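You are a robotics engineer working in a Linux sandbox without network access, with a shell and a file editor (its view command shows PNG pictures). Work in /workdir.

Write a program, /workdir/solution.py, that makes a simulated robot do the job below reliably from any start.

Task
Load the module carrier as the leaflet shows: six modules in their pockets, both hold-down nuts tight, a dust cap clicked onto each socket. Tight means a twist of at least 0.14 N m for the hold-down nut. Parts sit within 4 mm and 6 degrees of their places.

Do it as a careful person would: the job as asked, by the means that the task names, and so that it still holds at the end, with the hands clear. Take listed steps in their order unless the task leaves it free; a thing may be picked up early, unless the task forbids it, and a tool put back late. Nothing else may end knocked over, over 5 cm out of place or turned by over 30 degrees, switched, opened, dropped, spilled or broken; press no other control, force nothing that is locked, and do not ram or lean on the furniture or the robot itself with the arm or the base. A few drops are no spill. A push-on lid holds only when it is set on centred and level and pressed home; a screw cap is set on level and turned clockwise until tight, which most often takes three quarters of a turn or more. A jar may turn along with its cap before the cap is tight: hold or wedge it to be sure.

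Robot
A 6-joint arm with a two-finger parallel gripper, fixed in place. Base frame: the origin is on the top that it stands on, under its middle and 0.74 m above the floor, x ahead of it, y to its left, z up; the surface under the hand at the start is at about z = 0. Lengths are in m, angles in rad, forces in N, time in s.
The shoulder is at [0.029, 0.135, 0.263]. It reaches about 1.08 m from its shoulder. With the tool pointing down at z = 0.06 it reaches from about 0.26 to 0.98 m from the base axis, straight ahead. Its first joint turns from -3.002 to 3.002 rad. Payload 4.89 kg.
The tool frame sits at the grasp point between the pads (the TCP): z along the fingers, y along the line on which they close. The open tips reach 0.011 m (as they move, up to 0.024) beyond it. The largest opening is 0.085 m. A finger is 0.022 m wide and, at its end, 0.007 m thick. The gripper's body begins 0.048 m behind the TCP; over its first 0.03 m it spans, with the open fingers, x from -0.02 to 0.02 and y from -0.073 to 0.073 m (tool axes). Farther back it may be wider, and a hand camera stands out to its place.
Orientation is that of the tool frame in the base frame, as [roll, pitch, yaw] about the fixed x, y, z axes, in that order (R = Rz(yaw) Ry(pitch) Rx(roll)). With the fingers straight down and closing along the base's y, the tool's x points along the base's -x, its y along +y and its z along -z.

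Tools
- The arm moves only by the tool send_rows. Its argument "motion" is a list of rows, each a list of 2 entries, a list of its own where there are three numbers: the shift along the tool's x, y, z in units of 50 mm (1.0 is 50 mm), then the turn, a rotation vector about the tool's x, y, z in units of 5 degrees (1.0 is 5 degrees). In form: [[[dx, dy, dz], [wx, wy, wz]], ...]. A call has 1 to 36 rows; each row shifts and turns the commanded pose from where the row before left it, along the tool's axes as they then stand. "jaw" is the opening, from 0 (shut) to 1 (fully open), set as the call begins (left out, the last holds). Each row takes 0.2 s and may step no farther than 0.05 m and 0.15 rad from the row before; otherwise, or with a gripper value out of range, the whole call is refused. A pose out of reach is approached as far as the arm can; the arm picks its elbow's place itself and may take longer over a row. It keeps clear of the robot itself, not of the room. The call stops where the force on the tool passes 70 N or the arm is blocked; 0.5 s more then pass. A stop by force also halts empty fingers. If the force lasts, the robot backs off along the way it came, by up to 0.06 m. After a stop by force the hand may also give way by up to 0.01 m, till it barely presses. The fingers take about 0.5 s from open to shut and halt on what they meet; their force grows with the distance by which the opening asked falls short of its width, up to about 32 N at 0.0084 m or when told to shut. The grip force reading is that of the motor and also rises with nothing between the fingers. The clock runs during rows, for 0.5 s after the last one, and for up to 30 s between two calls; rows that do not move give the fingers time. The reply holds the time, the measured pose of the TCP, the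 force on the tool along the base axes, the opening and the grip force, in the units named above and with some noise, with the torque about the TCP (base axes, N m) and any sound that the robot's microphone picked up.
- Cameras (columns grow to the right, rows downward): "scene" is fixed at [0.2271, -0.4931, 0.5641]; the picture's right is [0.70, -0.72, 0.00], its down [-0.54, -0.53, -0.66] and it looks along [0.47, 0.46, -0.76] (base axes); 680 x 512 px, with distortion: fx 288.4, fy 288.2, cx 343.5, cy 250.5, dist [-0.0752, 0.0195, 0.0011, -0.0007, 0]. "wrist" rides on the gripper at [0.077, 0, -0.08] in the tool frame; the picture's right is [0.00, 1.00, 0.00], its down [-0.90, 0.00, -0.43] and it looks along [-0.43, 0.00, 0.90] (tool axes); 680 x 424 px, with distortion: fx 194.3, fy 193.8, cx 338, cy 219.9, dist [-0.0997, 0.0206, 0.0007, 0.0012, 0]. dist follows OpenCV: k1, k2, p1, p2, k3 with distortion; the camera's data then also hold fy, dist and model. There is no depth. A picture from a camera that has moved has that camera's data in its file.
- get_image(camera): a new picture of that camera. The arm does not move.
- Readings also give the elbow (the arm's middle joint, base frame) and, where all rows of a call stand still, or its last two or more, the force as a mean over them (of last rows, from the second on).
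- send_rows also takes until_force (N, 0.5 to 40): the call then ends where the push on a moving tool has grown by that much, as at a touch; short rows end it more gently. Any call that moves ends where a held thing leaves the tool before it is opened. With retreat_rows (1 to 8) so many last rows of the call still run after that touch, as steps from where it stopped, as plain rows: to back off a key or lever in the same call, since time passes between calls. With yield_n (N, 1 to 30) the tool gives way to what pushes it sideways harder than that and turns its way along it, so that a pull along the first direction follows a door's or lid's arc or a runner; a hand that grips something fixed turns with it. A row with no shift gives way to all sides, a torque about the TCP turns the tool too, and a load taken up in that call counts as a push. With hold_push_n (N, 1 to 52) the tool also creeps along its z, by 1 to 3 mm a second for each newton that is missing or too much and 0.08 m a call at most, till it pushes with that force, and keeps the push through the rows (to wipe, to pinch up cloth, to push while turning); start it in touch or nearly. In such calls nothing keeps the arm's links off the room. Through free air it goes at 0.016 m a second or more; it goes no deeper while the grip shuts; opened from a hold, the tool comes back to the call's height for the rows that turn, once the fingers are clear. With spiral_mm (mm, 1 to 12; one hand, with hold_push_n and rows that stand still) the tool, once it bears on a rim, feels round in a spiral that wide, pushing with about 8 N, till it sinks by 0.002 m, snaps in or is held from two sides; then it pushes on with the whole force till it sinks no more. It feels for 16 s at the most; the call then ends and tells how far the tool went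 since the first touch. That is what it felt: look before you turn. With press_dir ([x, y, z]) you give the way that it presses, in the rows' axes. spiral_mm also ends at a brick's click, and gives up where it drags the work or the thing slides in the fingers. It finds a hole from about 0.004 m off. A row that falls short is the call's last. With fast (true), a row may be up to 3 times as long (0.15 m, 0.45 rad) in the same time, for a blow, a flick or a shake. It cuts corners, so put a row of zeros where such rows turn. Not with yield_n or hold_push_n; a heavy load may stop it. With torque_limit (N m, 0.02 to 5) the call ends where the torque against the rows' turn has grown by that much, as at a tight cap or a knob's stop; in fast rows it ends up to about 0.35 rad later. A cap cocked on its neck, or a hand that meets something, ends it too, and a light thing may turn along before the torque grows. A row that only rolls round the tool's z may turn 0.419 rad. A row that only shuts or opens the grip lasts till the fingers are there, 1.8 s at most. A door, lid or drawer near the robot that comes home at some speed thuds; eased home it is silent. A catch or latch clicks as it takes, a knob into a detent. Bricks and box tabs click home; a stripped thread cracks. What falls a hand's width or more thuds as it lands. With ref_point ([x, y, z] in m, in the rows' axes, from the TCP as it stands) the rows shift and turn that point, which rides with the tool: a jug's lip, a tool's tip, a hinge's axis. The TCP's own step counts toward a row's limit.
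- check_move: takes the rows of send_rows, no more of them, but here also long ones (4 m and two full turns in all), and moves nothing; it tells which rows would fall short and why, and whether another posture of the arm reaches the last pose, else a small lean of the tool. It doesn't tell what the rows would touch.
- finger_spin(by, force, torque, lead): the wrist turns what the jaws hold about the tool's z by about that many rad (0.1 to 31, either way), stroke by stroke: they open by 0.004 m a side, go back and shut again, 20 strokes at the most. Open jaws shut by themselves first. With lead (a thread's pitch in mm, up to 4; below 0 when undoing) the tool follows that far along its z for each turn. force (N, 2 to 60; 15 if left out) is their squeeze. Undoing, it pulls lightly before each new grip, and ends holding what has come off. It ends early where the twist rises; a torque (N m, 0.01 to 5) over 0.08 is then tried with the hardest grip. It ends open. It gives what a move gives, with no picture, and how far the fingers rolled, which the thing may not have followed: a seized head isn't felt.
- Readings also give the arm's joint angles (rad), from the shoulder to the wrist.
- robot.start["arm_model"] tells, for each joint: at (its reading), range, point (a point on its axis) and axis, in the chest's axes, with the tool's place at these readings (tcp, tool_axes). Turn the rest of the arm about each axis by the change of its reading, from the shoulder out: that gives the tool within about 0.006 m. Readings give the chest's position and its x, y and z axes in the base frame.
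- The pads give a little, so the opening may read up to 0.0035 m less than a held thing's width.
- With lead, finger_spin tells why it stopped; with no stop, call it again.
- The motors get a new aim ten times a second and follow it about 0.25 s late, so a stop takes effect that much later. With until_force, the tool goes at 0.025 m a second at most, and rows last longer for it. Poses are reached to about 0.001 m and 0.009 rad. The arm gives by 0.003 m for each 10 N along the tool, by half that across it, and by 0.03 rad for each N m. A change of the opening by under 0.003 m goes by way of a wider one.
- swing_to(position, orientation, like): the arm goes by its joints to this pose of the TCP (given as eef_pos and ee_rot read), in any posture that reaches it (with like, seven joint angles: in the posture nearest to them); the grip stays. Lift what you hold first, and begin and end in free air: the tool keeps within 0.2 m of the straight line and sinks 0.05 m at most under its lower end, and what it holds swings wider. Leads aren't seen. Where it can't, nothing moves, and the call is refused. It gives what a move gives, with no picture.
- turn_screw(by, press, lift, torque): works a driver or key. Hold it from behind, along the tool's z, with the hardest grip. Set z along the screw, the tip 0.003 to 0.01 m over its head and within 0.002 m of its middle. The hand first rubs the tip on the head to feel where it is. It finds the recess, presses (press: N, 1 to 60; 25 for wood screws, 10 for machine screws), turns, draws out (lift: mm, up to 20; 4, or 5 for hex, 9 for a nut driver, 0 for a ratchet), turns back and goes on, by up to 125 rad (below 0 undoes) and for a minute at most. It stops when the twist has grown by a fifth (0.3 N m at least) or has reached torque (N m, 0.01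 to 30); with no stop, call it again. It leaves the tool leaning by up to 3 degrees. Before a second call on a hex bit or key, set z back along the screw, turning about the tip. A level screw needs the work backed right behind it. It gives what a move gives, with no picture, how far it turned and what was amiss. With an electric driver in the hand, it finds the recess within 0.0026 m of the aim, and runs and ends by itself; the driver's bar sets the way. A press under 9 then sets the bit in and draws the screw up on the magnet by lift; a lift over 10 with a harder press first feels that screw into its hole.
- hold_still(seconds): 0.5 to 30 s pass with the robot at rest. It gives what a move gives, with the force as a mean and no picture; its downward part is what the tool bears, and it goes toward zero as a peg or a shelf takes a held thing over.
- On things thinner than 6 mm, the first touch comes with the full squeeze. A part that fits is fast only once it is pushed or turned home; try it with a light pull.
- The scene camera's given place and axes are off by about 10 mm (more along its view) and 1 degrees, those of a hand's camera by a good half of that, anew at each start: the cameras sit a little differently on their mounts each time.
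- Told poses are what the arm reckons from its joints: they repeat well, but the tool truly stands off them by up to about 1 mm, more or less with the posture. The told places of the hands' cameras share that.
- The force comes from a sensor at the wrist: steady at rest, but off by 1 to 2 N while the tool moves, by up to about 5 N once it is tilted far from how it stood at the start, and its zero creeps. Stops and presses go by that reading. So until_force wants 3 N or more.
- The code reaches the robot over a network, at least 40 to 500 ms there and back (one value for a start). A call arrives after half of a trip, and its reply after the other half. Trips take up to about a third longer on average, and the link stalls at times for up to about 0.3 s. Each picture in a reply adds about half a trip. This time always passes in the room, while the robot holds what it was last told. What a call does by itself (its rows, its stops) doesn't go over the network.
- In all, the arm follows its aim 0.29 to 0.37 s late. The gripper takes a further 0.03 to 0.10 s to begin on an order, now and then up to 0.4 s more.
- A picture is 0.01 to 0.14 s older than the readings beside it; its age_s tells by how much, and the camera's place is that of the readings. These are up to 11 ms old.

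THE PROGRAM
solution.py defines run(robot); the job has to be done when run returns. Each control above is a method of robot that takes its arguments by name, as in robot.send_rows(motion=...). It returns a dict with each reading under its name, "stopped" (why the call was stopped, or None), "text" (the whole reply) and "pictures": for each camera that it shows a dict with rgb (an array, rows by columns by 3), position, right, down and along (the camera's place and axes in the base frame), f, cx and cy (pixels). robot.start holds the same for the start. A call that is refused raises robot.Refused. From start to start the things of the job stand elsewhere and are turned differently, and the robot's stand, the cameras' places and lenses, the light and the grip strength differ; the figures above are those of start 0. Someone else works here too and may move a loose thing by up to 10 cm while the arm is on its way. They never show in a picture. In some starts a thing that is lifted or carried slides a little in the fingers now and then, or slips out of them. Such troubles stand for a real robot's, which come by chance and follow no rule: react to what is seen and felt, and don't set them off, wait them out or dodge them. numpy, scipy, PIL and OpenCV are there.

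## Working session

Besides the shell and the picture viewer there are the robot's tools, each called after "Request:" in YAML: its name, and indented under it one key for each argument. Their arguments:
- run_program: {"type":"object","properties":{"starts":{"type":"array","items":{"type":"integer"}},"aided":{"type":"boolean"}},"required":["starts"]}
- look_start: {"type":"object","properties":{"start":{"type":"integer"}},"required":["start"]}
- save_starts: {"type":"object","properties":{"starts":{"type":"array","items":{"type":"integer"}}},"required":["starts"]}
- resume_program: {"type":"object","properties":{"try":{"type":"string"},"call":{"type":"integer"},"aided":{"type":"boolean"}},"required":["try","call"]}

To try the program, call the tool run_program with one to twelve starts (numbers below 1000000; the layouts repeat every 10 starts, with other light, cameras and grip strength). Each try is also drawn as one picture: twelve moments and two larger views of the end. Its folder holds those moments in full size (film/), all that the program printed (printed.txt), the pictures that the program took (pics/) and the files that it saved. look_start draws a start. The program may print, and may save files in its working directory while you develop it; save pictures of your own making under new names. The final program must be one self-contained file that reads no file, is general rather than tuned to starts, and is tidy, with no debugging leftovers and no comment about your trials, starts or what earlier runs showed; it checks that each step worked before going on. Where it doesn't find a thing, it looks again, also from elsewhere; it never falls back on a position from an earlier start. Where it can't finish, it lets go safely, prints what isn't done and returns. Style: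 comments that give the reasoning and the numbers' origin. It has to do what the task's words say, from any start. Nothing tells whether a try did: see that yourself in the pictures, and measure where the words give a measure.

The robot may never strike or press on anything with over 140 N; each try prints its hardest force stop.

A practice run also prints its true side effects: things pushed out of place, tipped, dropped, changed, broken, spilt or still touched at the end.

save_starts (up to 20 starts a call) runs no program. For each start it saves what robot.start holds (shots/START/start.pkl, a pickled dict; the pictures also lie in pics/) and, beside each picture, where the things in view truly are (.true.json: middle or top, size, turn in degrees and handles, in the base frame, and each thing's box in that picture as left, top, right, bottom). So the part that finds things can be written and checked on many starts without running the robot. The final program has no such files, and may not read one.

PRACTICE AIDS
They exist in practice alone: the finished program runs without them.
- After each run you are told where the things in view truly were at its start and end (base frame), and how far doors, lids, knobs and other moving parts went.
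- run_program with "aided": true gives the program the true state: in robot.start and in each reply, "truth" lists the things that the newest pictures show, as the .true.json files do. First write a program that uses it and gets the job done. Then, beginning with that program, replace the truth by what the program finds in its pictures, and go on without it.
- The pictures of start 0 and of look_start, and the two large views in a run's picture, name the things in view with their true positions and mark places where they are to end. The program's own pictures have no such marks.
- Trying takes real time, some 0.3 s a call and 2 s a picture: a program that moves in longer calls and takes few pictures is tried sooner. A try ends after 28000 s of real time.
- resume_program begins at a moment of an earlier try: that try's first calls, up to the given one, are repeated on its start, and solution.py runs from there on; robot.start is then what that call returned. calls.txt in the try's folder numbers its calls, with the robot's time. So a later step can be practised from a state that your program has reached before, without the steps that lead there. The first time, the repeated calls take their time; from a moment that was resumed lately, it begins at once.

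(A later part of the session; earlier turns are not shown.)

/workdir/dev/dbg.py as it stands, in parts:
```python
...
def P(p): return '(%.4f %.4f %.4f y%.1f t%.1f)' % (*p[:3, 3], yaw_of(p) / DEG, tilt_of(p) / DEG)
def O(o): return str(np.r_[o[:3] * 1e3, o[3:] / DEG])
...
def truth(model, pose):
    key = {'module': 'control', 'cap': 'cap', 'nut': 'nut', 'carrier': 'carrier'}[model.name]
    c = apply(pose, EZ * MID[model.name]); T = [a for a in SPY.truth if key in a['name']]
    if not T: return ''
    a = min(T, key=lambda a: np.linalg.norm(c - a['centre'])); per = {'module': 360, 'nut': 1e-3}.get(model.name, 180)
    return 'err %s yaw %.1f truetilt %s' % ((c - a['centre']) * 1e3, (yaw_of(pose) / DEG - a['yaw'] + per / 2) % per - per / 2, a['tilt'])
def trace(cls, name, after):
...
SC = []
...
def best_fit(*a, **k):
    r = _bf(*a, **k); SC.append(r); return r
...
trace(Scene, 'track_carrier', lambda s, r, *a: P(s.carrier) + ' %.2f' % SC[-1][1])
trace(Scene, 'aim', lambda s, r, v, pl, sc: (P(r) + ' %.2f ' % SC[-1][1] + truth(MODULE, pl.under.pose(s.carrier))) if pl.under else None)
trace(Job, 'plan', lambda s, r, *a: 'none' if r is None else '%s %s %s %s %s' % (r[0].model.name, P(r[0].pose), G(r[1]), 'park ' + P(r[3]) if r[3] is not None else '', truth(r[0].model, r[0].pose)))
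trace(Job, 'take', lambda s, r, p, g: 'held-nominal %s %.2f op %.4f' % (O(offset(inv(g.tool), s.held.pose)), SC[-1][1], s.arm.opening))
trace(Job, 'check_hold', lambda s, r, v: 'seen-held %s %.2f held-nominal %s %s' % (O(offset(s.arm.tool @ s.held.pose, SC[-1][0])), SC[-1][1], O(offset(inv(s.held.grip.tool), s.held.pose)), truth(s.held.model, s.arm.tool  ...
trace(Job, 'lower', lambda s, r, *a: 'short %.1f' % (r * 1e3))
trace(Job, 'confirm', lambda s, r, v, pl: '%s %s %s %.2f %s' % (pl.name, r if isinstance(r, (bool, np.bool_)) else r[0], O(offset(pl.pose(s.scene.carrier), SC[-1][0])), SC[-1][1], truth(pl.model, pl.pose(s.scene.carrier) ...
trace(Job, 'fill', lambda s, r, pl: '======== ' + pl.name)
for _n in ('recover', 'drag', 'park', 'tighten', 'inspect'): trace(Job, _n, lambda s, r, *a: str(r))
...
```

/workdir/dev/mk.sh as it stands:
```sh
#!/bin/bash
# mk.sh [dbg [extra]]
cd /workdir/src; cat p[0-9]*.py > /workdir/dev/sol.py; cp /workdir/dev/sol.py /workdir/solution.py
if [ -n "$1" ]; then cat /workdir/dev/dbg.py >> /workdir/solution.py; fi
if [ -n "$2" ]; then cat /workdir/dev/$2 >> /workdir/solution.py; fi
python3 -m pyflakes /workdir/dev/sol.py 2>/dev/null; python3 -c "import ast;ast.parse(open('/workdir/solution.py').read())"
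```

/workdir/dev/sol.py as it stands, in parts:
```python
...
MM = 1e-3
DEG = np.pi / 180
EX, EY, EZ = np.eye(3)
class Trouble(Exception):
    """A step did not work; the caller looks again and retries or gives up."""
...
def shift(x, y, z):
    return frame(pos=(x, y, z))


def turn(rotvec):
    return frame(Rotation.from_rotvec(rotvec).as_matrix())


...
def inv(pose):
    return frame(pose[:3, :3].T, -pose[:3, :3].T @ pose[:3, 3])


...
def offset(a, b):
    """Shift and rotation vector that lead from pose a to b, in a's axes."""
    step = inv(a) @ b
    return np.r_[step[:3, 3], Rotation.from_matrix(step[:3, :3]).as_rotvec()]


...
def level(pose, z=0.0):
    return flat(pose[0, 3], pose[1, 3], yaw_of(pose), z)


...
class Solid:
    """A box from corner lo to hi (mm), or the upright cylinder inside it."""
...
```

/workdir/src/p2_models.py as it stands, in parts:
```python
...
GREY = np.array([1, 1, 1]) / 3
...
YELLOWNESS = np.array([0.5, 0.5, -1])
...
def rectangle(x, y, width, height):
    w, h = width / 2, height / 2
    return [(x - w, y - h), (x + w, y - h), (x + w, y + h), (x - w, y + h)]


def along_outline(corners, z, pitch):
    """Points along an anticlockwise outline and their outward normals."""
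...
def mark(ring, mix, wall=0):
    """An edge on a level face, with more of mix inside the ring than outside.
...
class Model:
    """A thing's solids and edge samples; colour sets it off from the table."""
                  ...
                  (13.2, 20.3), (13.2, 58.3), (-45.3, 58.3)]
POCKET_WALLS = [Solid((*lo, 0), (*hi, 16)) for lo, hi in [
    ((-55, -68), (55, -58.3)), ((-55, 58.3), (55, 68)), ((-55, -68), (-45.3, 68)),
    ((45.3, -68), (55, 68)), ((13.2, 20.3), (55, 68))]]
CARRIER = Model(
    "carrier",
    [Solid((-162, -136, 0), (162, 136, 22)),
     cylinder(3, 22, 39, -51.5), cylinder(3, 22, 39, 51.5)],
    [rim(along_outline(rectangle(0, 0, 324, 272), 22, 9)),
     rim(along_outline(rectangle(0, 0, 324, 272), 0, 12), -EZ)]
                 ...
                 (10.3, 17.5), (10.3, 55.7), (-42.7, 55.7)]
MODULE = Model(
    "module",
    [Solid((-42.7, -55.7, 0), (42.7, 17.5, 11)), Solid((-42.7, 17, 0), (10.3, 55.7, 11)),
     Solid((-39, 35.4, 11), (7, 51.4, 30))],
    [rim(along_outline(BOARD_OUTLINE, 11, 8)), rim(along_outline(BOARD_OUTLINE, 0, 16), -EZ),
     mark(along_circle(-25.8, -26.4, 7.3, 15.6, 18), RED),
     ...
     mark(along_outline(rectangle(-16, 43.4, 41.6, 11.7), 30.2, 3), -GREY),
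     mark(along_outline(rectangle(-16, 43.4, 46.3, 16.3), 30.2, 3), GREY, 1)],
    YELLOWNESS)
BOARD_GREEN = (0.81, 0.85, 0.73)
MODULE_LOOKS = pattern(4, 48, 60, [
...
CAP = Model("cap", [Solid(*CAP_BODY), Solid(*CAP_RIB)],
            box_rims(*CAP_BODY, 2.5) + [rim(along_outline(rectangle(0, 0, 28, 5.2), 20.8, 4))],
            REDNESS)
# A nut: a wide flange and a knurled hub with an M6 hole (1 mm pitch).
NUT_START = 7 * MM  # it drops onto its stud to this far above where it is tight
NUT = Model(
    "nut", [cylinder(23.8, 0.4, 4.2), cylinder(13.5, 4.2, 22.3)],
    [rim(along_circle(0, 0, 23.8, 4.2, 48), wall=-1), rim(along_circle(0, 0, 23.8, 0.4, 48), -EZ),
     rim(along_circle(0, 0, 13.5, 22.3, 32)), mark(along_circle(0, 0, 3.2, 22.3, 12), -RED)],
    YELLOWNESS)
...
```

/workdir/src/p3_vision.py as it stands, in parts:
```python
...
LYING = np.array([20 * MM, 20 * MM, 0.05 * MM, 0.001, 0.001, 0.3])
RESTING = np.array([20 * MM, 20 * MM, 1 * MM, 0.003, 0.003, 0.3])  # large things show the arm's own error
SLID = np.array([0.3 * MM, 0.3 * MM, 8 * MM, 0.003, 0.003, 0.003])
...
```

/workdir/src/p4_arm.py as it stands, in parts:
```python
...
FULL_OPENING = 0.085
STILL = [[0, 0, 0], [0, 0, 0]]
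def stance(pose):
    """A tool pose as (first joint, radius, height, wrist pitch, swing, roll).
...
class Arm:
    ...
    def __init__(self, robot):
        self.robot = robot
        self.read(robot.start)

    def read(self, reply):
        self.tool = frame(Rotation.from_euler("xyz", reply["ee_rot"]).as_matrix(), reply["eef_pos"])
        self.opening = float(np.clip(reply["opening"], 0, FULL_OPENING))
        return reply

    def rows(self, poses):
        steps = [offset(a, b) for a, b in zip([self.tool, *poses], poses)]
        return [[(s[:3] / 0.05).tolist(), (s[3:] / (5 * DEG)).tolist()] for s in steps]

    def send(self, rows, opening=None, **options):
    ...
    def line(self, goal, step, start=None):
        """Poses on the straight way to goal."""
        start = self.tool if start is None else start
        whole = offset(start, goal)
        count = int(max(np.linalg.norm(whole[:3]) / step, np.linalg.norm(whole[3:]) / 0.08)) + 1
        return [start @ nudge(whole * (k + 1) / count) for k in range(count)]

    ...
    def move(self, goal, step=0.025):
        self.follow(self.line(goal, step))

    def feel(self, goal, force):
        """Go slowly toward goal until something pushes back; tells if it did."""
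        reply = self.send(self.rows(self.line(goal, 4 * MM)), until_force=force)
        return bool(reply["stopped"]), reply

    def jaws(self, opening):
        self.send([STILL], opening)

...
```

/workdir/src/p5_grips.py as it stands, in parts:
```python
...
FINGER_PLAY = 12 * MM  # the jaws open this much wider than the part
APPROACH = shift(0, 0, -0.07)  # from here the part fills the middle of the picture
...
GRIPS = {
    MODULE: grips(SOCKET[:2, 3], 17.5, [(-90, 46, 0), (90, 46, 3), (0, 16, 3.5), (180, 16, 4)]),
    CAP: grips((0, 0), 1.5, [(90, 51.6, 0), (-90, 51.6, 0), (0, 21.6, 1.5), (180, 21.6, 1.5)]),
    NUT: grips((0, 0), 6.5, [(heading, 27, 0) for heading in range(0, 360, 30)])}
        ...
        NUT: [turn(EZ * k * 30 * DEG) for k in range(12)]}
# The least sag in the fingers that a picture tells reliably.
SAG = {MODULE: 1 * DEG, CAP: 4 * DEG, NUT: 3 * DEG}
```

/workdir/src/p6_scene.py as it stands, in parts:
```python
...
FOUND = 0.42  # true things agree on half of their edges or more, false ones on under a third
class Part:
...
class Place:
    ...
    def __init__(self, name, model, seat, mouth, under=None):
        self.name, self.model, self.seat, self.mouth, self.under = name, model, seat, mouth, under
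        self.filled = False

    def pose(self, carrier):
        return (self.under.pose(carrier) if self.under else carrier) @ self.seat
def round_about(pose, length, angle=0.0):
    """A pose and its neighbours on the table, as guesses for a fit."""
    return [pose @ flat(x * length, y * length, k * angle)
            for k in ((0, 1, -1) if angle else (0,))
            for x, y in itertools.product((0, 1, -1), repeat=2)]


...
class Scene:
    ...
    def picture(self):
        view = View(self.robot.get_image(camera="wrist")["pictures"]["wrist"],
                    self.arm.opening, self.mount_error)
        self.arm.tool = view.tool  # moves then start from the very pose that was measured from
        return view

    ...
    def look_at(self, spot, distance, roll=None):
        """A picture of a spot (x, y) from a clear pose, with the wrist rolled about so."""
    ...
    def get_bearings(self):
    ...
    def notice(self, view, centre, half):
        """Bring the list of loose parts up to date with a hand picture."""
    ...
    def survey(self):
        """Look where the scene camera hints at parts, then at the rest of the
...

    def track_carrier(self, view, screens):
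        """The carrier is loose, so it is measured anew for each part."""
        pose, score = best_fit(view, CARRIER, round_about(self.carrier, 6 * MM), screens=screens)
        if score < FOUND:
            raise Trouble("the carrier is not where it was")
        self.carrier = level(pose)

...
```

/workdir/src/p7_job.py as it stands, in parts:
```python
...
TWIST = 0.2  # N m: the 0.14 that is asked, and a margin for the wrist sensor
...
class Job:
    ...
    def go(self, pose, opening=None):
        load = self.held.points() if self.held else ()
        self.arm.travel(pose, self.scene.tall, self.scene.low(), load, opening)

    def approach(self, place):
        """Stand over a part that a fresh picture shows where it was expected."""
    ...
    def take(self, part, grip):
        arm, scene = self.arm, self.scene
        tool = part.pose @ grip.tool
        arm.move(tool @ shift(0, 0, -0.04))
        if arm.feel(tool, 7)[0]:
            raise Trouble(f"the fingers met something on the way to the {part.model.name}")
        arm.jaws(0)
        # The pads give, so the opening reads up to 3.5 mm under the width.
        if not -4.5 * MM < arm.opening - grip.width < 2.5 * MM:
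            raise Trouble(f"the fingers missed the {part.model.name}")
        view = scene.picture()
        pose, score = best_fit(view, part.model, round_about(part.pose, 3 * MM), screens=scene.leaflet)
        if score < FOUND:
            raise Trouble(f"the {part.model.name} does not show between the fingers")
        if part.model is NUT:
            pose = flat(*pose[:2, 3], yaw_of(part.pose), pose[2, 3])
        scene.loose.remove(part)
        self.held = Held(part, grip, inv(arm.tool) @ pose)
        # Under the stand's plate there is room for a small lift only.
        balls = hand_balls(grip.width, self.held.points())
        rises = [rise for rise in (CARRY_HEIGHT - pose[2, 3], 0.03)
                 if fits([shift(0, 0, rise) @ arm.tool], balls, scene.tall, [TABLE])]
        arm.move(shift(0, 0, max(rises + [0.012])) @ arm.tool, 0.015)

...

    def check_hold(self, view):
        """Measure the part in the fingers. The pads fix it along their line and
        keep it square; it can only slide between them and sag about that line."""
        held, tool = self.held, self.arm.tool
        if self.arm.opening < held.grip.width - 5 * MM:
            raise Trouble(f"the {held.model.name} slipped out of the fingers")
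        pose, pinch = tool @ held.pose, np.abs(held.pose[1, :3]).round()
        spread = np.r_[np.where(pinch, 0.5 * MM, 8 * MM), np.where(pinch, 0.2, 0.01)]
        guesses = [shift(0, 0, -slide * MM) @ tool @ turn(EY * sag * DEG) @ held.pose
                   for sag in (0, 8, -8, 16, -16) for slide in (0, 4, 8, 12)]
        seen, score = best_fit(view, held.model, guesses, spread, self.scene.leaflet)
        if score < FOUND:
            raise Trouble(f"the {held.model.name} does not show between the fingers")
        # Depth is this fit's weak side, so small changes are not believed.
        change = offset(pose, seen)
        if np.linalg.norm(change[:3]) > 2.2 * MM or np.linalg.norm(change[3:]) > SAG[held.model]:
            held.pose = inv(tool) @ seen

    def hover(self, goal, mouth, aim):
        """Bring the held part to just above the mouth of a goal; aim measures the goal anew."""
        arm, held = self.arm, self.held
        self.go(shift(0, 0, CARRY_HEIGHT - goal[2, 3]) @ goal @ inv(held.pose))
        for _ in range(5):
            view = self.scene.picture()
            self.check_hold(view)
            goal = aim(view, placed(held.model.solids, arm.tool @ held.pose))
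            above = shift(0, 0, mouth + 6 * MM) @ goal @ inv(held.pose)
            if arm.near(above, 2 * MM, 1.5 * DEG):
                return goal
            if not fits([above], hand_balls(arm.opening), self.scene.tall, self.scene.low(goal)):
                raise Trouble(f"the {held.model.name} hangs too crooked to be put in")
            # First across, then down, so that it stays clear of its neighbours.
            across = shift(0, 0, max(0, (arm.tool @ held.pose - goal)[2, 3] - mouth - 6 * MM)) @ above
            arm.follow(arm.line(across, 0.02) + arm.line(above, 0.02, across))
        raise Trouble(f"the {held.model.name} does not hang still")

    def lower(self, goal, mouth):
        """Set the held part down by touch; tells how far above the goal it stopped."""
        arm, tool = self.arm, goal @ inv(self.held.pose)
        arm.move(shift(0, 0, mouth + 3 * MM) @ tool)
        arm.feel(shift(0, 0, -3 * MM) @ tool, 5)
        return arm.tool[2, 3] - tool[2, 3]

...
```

```bash
cd /workdir && python3 - <<'E'
s=open('src/p2_models.py').read()
s=s.replace('''MODULE = Model(
    "module",
    [Solid((-42.7, -55.7, 0), (42.7, 17.5, 11)), Solid((-42.7, 17, 0), (10.3, 55.7, 11)),
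     Solid((-39, 35.4, 11), (7, 51.4, 30))],
''','''# On the table its green sets it off; in a pocket it is brighter than the gap round it.
MODULE, SEATED = (Model(
    "module",
    [Solid((-42.7, -55.7, 0), (42.7, 17.5, 11)), Solid((-42.7, 17, 0), (10.3, 55.7, 11)),
     Solid((-39, 35.4, 11), (7, 51.4, 30))],
''')
s=s.replace('''     mark(along_outline(rectangle(-16, 43.4, 46.3, 16.3), 30.2, 3), GREY, 1)],
    YELLOWNESS)
''','''     mark(along_outline(rectangle(-16, 43.4, 46.3, 16.3), 30.2, 3), GREY, 1)],
    colour) for colour in (YELLOWNESS, GREY))
''')
s=s.replace('''POCKET_WALLS = [Solid((*lo, 0), (*hi, 16)) for lo, hi in [
    ((-55, -68), (55, -58.3)), ((-55, 58.3), (55, 68)), ((-55, -68), (-45.3, 68)),
    ((45.3, -68), (55, 68)), ((13.2, 20.3), (55, 68))]]
''','')
s=s.replace("NUT_START = 7 * MM  # it drops onto its stud to this far above where it is tight","NUT_START = 6.5 * MM  # it drops onto its stud to this far above where it is tight")
open('src/p2_models.py','w').write(s)

s=open('src/p4_arm.py').read()
s=s.replace('''        self.robot = robot
        self.read(robot.start)
''','''        self.robot = robot
        self.clicked = False
        self.read(robot.start)
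''')
s=s.replace('''FULL_OPENING))
        return reply
''','''FULL_OPENING))
        self.clicked |= any(word in str(reply.get("heard")) for word in ("snap", "click"))
        return reply
''')
s=s.replace('''    def feel(self, goal, force):
        """Go slowly toward goal until something pushes back; tells if it did."""
        reply = self.send(self.rows(self.line(goal, 4 * MM)), until_force=force)
        return bool(reply["stopped"]), reply
''','''    def feel(self, goal, force):
        """Go slowly toward goal until something pushes back; tells if it did."""
        return bool(self.send(self.rows(self.line(goal, 4 * MM)), until_force=force)["stopped"])
''')
open('src/p4_arm.py','w').write(s)

s=open('src/p6_scene.py').read()
s=s.replace('''        self.filled = False

''','''        self.filled = self.done = False

''')
a=s.index("    def track_carrier(")
s=s[:a]+'''    def track_carrier(self, view, screens=()):
        """The carrier is loose, so it is measured anew for each part."""
        screens = self.screens() + list(screens)
        pose, score = best_fit(view, CARRIER, round_about(self.carrier, 6 * MM), RESTING, screens)
        if score < 0.6:
            raise Trouble("the carrier is not where it was")
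        self.carrier = pose

    def seated(self, view, place, screens=()):
        """The pose of the part in its place, or None if it does not show there
        within the task's 4 mm and 6 degrees."""
        seat = place.pose(self.carrier)
        model, spread = (SEATED, RESTING) if place.model is MODULE else (place.model, LYING)
        pose, score = best_fit(view, model, round_about(seat, 2 * MM)[:5], spread,
                               self.screens(but=place) + list(screens), 3 * MM)
        miss = offset(seat, pose)
        if place.model is NUT:
            miss[5] = 0
        if score > 0.5 and np.linalg.norm(miss[:3]) < 4 * MM and np.linalg.norm(miss[3:]) < 6 * DEG:
            return pose
        return None

    def aim(self, view, place, screens):
        """The pose of a place, measured in this picture."""
        self.track_carrier(view, screens)
        if place.under:
            pose = self.seated(view, place.under, screens)
            if pose is None:
                raise Trouble(f"{place.under.name} does not show in its pocket")
            place.under.seat = inv(self.carrier) @ pose
        pose = place.pose(self.carrier)
        return level(pose, pose[2, 3])
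'''
open('src/p6_scene.py','w').write(s)

s=open('src/p7_job.py').read()
s=s.replace("if arm.feel(tool, 7)[0]:","if arm.feel(tool, 7):")
a=s.index("    def check_hold("); b=s.index("    def hover(")
s=s[:a]+'''    def holding(self):
        return self.held is not None and self.arm.opening > self.held.grip.width - 5 * MM

    def check_hold(self, view):
        """Measure the part in the fingers. The pads fix it along their line and
        keep it square; it can only slide between them and sag about that line."""
        held, tool = self.held, self.arm.tool
        if not self.holding():
            raise Trouble(f"the {held.model.name} slipped out of the fingers")
        pose, pinch = tool @ held.pose, np.abs(held.pose[1, :3]).round()
        slides = [shift(0, 0, -slide * MM) for slide in (0, 4, 8, 12)]
        seen, score = best_fit(view, held.model, [slide @ pose for slide in slides], SLID, self.scene.leaflet)
        if score < 0.75:
            spread = np.r_[np.where(pinch, 0.5 * MM, 8 * MM), np.where(pinch, 0.2, 0.01)]
            guesses = [slide @ tool @ turn(EY * sag * DEG) @ held.pose
                       for sag in (0, 8, -8, 16, -16) for slide in slides]
            sagged, better = best_fit(view, held.model, guesses, spread, self.scene.leaflet)
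            if better > score + 0.12:
                seen, score = sagged, better
        if score < FOUND:
            raise Trouble(f"the {held.model.name} does not show between the fingers")
        change = offset(pose, seen)
        if np.linalg.norm(change[:3]) > 1.2 * MM or np.linalg.norm(change[3:]) > 1 * DEG:
            held.pose = inv(tool) @ seen

'''+s[b:]
a=s.index("    def lower(")
s=s[:a]+'''    def short_of(self, goal):
        return (self.arm.tool @ self.held.pose - goal)[2, 3]

    def lower(self, goal, mouth):
        """Set the held part down by touch."""
        arm, tool = self.arm, goal @ inv(self.held.pose)
        arm.move(shift(0, 0, mouth + 3 * MM) @ tool)
        arm.feel(shift(0, 0, -3 * MM) @ tool, 5)

    def search(self):
        """Press lightly and feel round in a small spiral until the part sinks."""
        self.arm.send([STILL] * 3, hold_push_n=10, spiral_mm=3, press_dir=(-self.arm.tool[2, :3]).tolist())

    def let_go(self):
        width, self.held = self.held.grip.width, None
        self.arm.jaws(width + FINGER_PLAY)
        self.arm.move(self.arm.tool @ APPROACH, 0.015)

    def park(self, goal):
        self.hover(goal, 0.004, lambda view, screens: goal)
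        self.lower(goal, 0.004)
        part = Part(self.held.model, goal)
        self.let_go()
        self.scene.loose.append(part)

    def put(self, place, same):
        arm, scene = self.arm, self.scene
        for _ in range(4):
            goal = self.hover(place.pose(scene.carrier) @ same, place.mouth,
                              lambda view, screens: scene.aim(view, place, screens) @ same)
            arm.clicked = False
            self.lower(goal, place.mouth)
            if self.short_of(goal) > 3 * MM and place.model is not MODULE:
                self.search()
            if place.model is CAP and self.short_of(goal) < 3 * MM:
                arm.feel(shift(0, 0, -8 * MM) @ arm.tool, 12)
            if self.short_of(goal) < 3 * MM or (place.model is CAP and arm.clicked):
                return self.let_go()
            arm.move(shift(0, 0, place.mouth + 12 * MM - self.short_of(goal)) @ arm.tool, 0.01)
        raise Trouble(f"{place.name} does not go in")

    def confirm(self, place):
        scene = self.scene
        view = scene.picture()
        scene.track_carrier(view)
        if scene.seated(view, place) is None:
            raise Trouble(f"{place.name} does not show in its place")

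    def tighten(self, place):
        arm, scene = self.arm, self.scene
        seat = place.pose(scene.carrier)
        upright = [grip for grip in GRIPS[NUT] if grip.lean == 0]
        grip = min(upright, key=lambda grip: abs(stance(seat @ grip.tool)[5] + 0.5))
        self.go(seat @ grip.tool @ APPROACH, grip.width + FINGER_PLAY)
        tool = scene.aim(scene.picture(), place, []) @ grip.tool
        arm.move(tool @ shift(0, 0, -0.03))
        if arm.feel(tool, 7):
            raise Trouble("the fingers met something on the way to the nut")
        for _ in range(6):
            reply = arm.read(self.robot.finger_spin(by=20, force=15, torque=TWIST, lead=1.0))
            if reply["stopped"]:
                break
        arm.move(arm.tool @ APPROACH, 0.015)
        place.seat = shift(0, 0, -NUT_START) @ place.seat

    def fill(self, place):
        for _ in range(4):
            part, grip, same, parking = self.approach(place)
            self.take(part, grip)
            if parking is None:
                break
            self.park(parking)
        self.put(place, same)
        place.filled = True
        if place.model is NUT:
            self.tighten(place)
        place.done = True
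        self.confirm(place)

    def recover(self):
        arm, scene = self.arm, self.scene
        arm.send([STILL] * 3)
        spot = arm.tool[:2, 3]
        if self.holding():
            part, grip = Part(self.held.model, self.held.origin), self.held.grip
            self.park(self.parking(part, grip, GRIPS[part.model]))
            return
        self.held = None
        arm.jaws(min(arm.opening + FINGER_PLAY, FULL_OPENING))
        arm.move(arm.tool @ APPROACH, 0.015)
        scene.notice(scene.look_at(spot, 0.15), spot, 0.2)

    def do(self):
        self.scene.get_bearings()
        self.scene.survey()
        troubles = 0
        for place in self.scene.places:
            while not place.done:
                try:
                    self.fill(place)
                except Trouble as trouble:
                    troubles += 1
                    print(trouble)
                    if troubles > 4:
                        raise
                    self.recover()


def run(robot):
    job = Job(robot)
    try:
        job.do()
    except Trouble as trouble:
        print("Not done:", trouble)
'''
open('src/p7_job.py','w').write(s)

s=open('src/p5_grips.py').read()
a=s.index("# The least sag")
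open('src/p5_grips.py','w').write(s[:a])

s=open('dev/dbg.py').read()
s=s.replace("trace(Job, 'lower', lambda s, r, *a: 'short %.1f' % (r * 1e3))","trace(Job, 'lower', lambda s, r, g, m: 'short %.1f xy %s' % (s.short_of(g) * 1e3, O(offset(g, s.arm.tool @ s.held.pose))))")
a=s.index("trace(Job, 'confirm'"); b=s.index("trace(Job, 'fill'")
s=s[:a]+"trace(Scene, 'seated', lambda s, r, v, pl, *a: '%s %s %s %.2f %s' % (pl.name, r is not None, O(offset(pl.pose(s.carrier), SC[-1][0])), SC[-1][1], truth(pl.model, SC[-1][0])))\n"+s[b:]
s=s.replace("trace(Scene, 'aim', lambda s, r, v, pl, sc: (P(r) + ' %.2f ' % SC[-1][1] + truth(MODULE, pl.under.pose(s.carrier))) if pl.under else None)\n","")
s=s.replace("'seen-held %s %.2f held-nominal %s %s' % (O(offset(s.arm.tool @ s.held.pose, SC[-1][0])), SC[-1][1], O(","'%s held-nominal %s %s' % (['%.2f' % q[1] for q in SC[-2:]], O(")
open('dev/dbg.py','w').write(s)
E
grep -n "SAG" src/*.py; dev/mk.sh dbg
```

```text
(no output)
```

Request:
run_program:
  starts: [0]
  aided: true

```text
start 0: the program ran to its end; ended at 1140 s after 413 calls; force stops 0; side effects: ct cap4 is still touched; picture: runs/009_start0/film.png
truly, at the start (base frame, m): module carrier middle [0.553, -0.035, 0.02], turned -45.0 degrees; tested control module middle [0.354, -0.177, 0.015], turned 138.0 degrees; tested control module middle [0.248, 0.114, 0.015], turned 141.0 degrees; tested control module middle [0.442, 0.191, 0.015], turned -55.0 degrees; tested control module middle [0.417, 0.359, 0.015], turned 41.0 degrees; tested control module middle [0.726, -0.211, 0.015], turned 138.0 degrees; tested control module middle [0.976, -0.17, 0.015], turned -2.0 degrees; dust cap middle [0.878, -0.235, 0.011], turned -91.0 degrees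; dust cap middle [0.777, -0.292, 0.011], turned -152.0 degrees; dust cap middle [0.911, -0.307, 0.011], turned -70.0 degrees; dust cap middle [0.444, -0.241, 0.011], turned 77.0 degrees; dust cap middle [0.865, -0.391, 0.011], turned 5.0 degrees; dust cap middle [0.487, -0.36, 0.011], turned -56.0 degrees; hold-down nut middle [0.593, -0.301, 0.011], turned -146.0 degrees; hold-down nut middle [0.713, -0.349, 0.011], turned 70.0 degrees; leaflet middle [0.728, 0.16, 0.133], turned -45.0 degrees
truly, at the end (base frame, m): module carrier middle [0.551, -0.035, 0.02], turned -45.0 degrees; tested control module middle [0.58, -0.15, 0.021], turned 135.0 degrees; tested control module middle [0.432, -0.006, 0.021], turned 136.0 degrees; tested control module middle [0.523, 0.083, 0.021], turned -44.0 degrees; tested control module middle [0.508, -0.08, 0.021], turned 136.0 degrees; tested control module middle [0.596, 0.013, 0.021], turned -44.0 degrees; tested control module middle [0.669, -0.062, 0.021], turned -45.0 degrees; dust cap middle [0.689, -0.019, 0.04], turned -44.0 degrees; dust cap middle [0.615, 0.056, 0.04], turned 136.0 degrees; dust cap middle [0.489, -0.123, 0.039], turned -45.0 degrees; dust cap middle [0.542, 0.126, 0.039], turned -45.0 degrees; dust cap middle [0.791, -0.352, 0.027], turned 5.0 degrees; dust cap middle [0.56, -0.192, 0.04], turned -45.0 degrees; hold-down nut middle [0.515, 0.002, 0.034], turned -130.0 degrees; hold-down nut middle [0.588, -0.071, 0.034], turned 176.0 degrees
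the fingers missed the module
cap 2 does not go in
cap 4 does not go in
the cap hangs too crooked to be put in
Not done: a move ended early (None)
```

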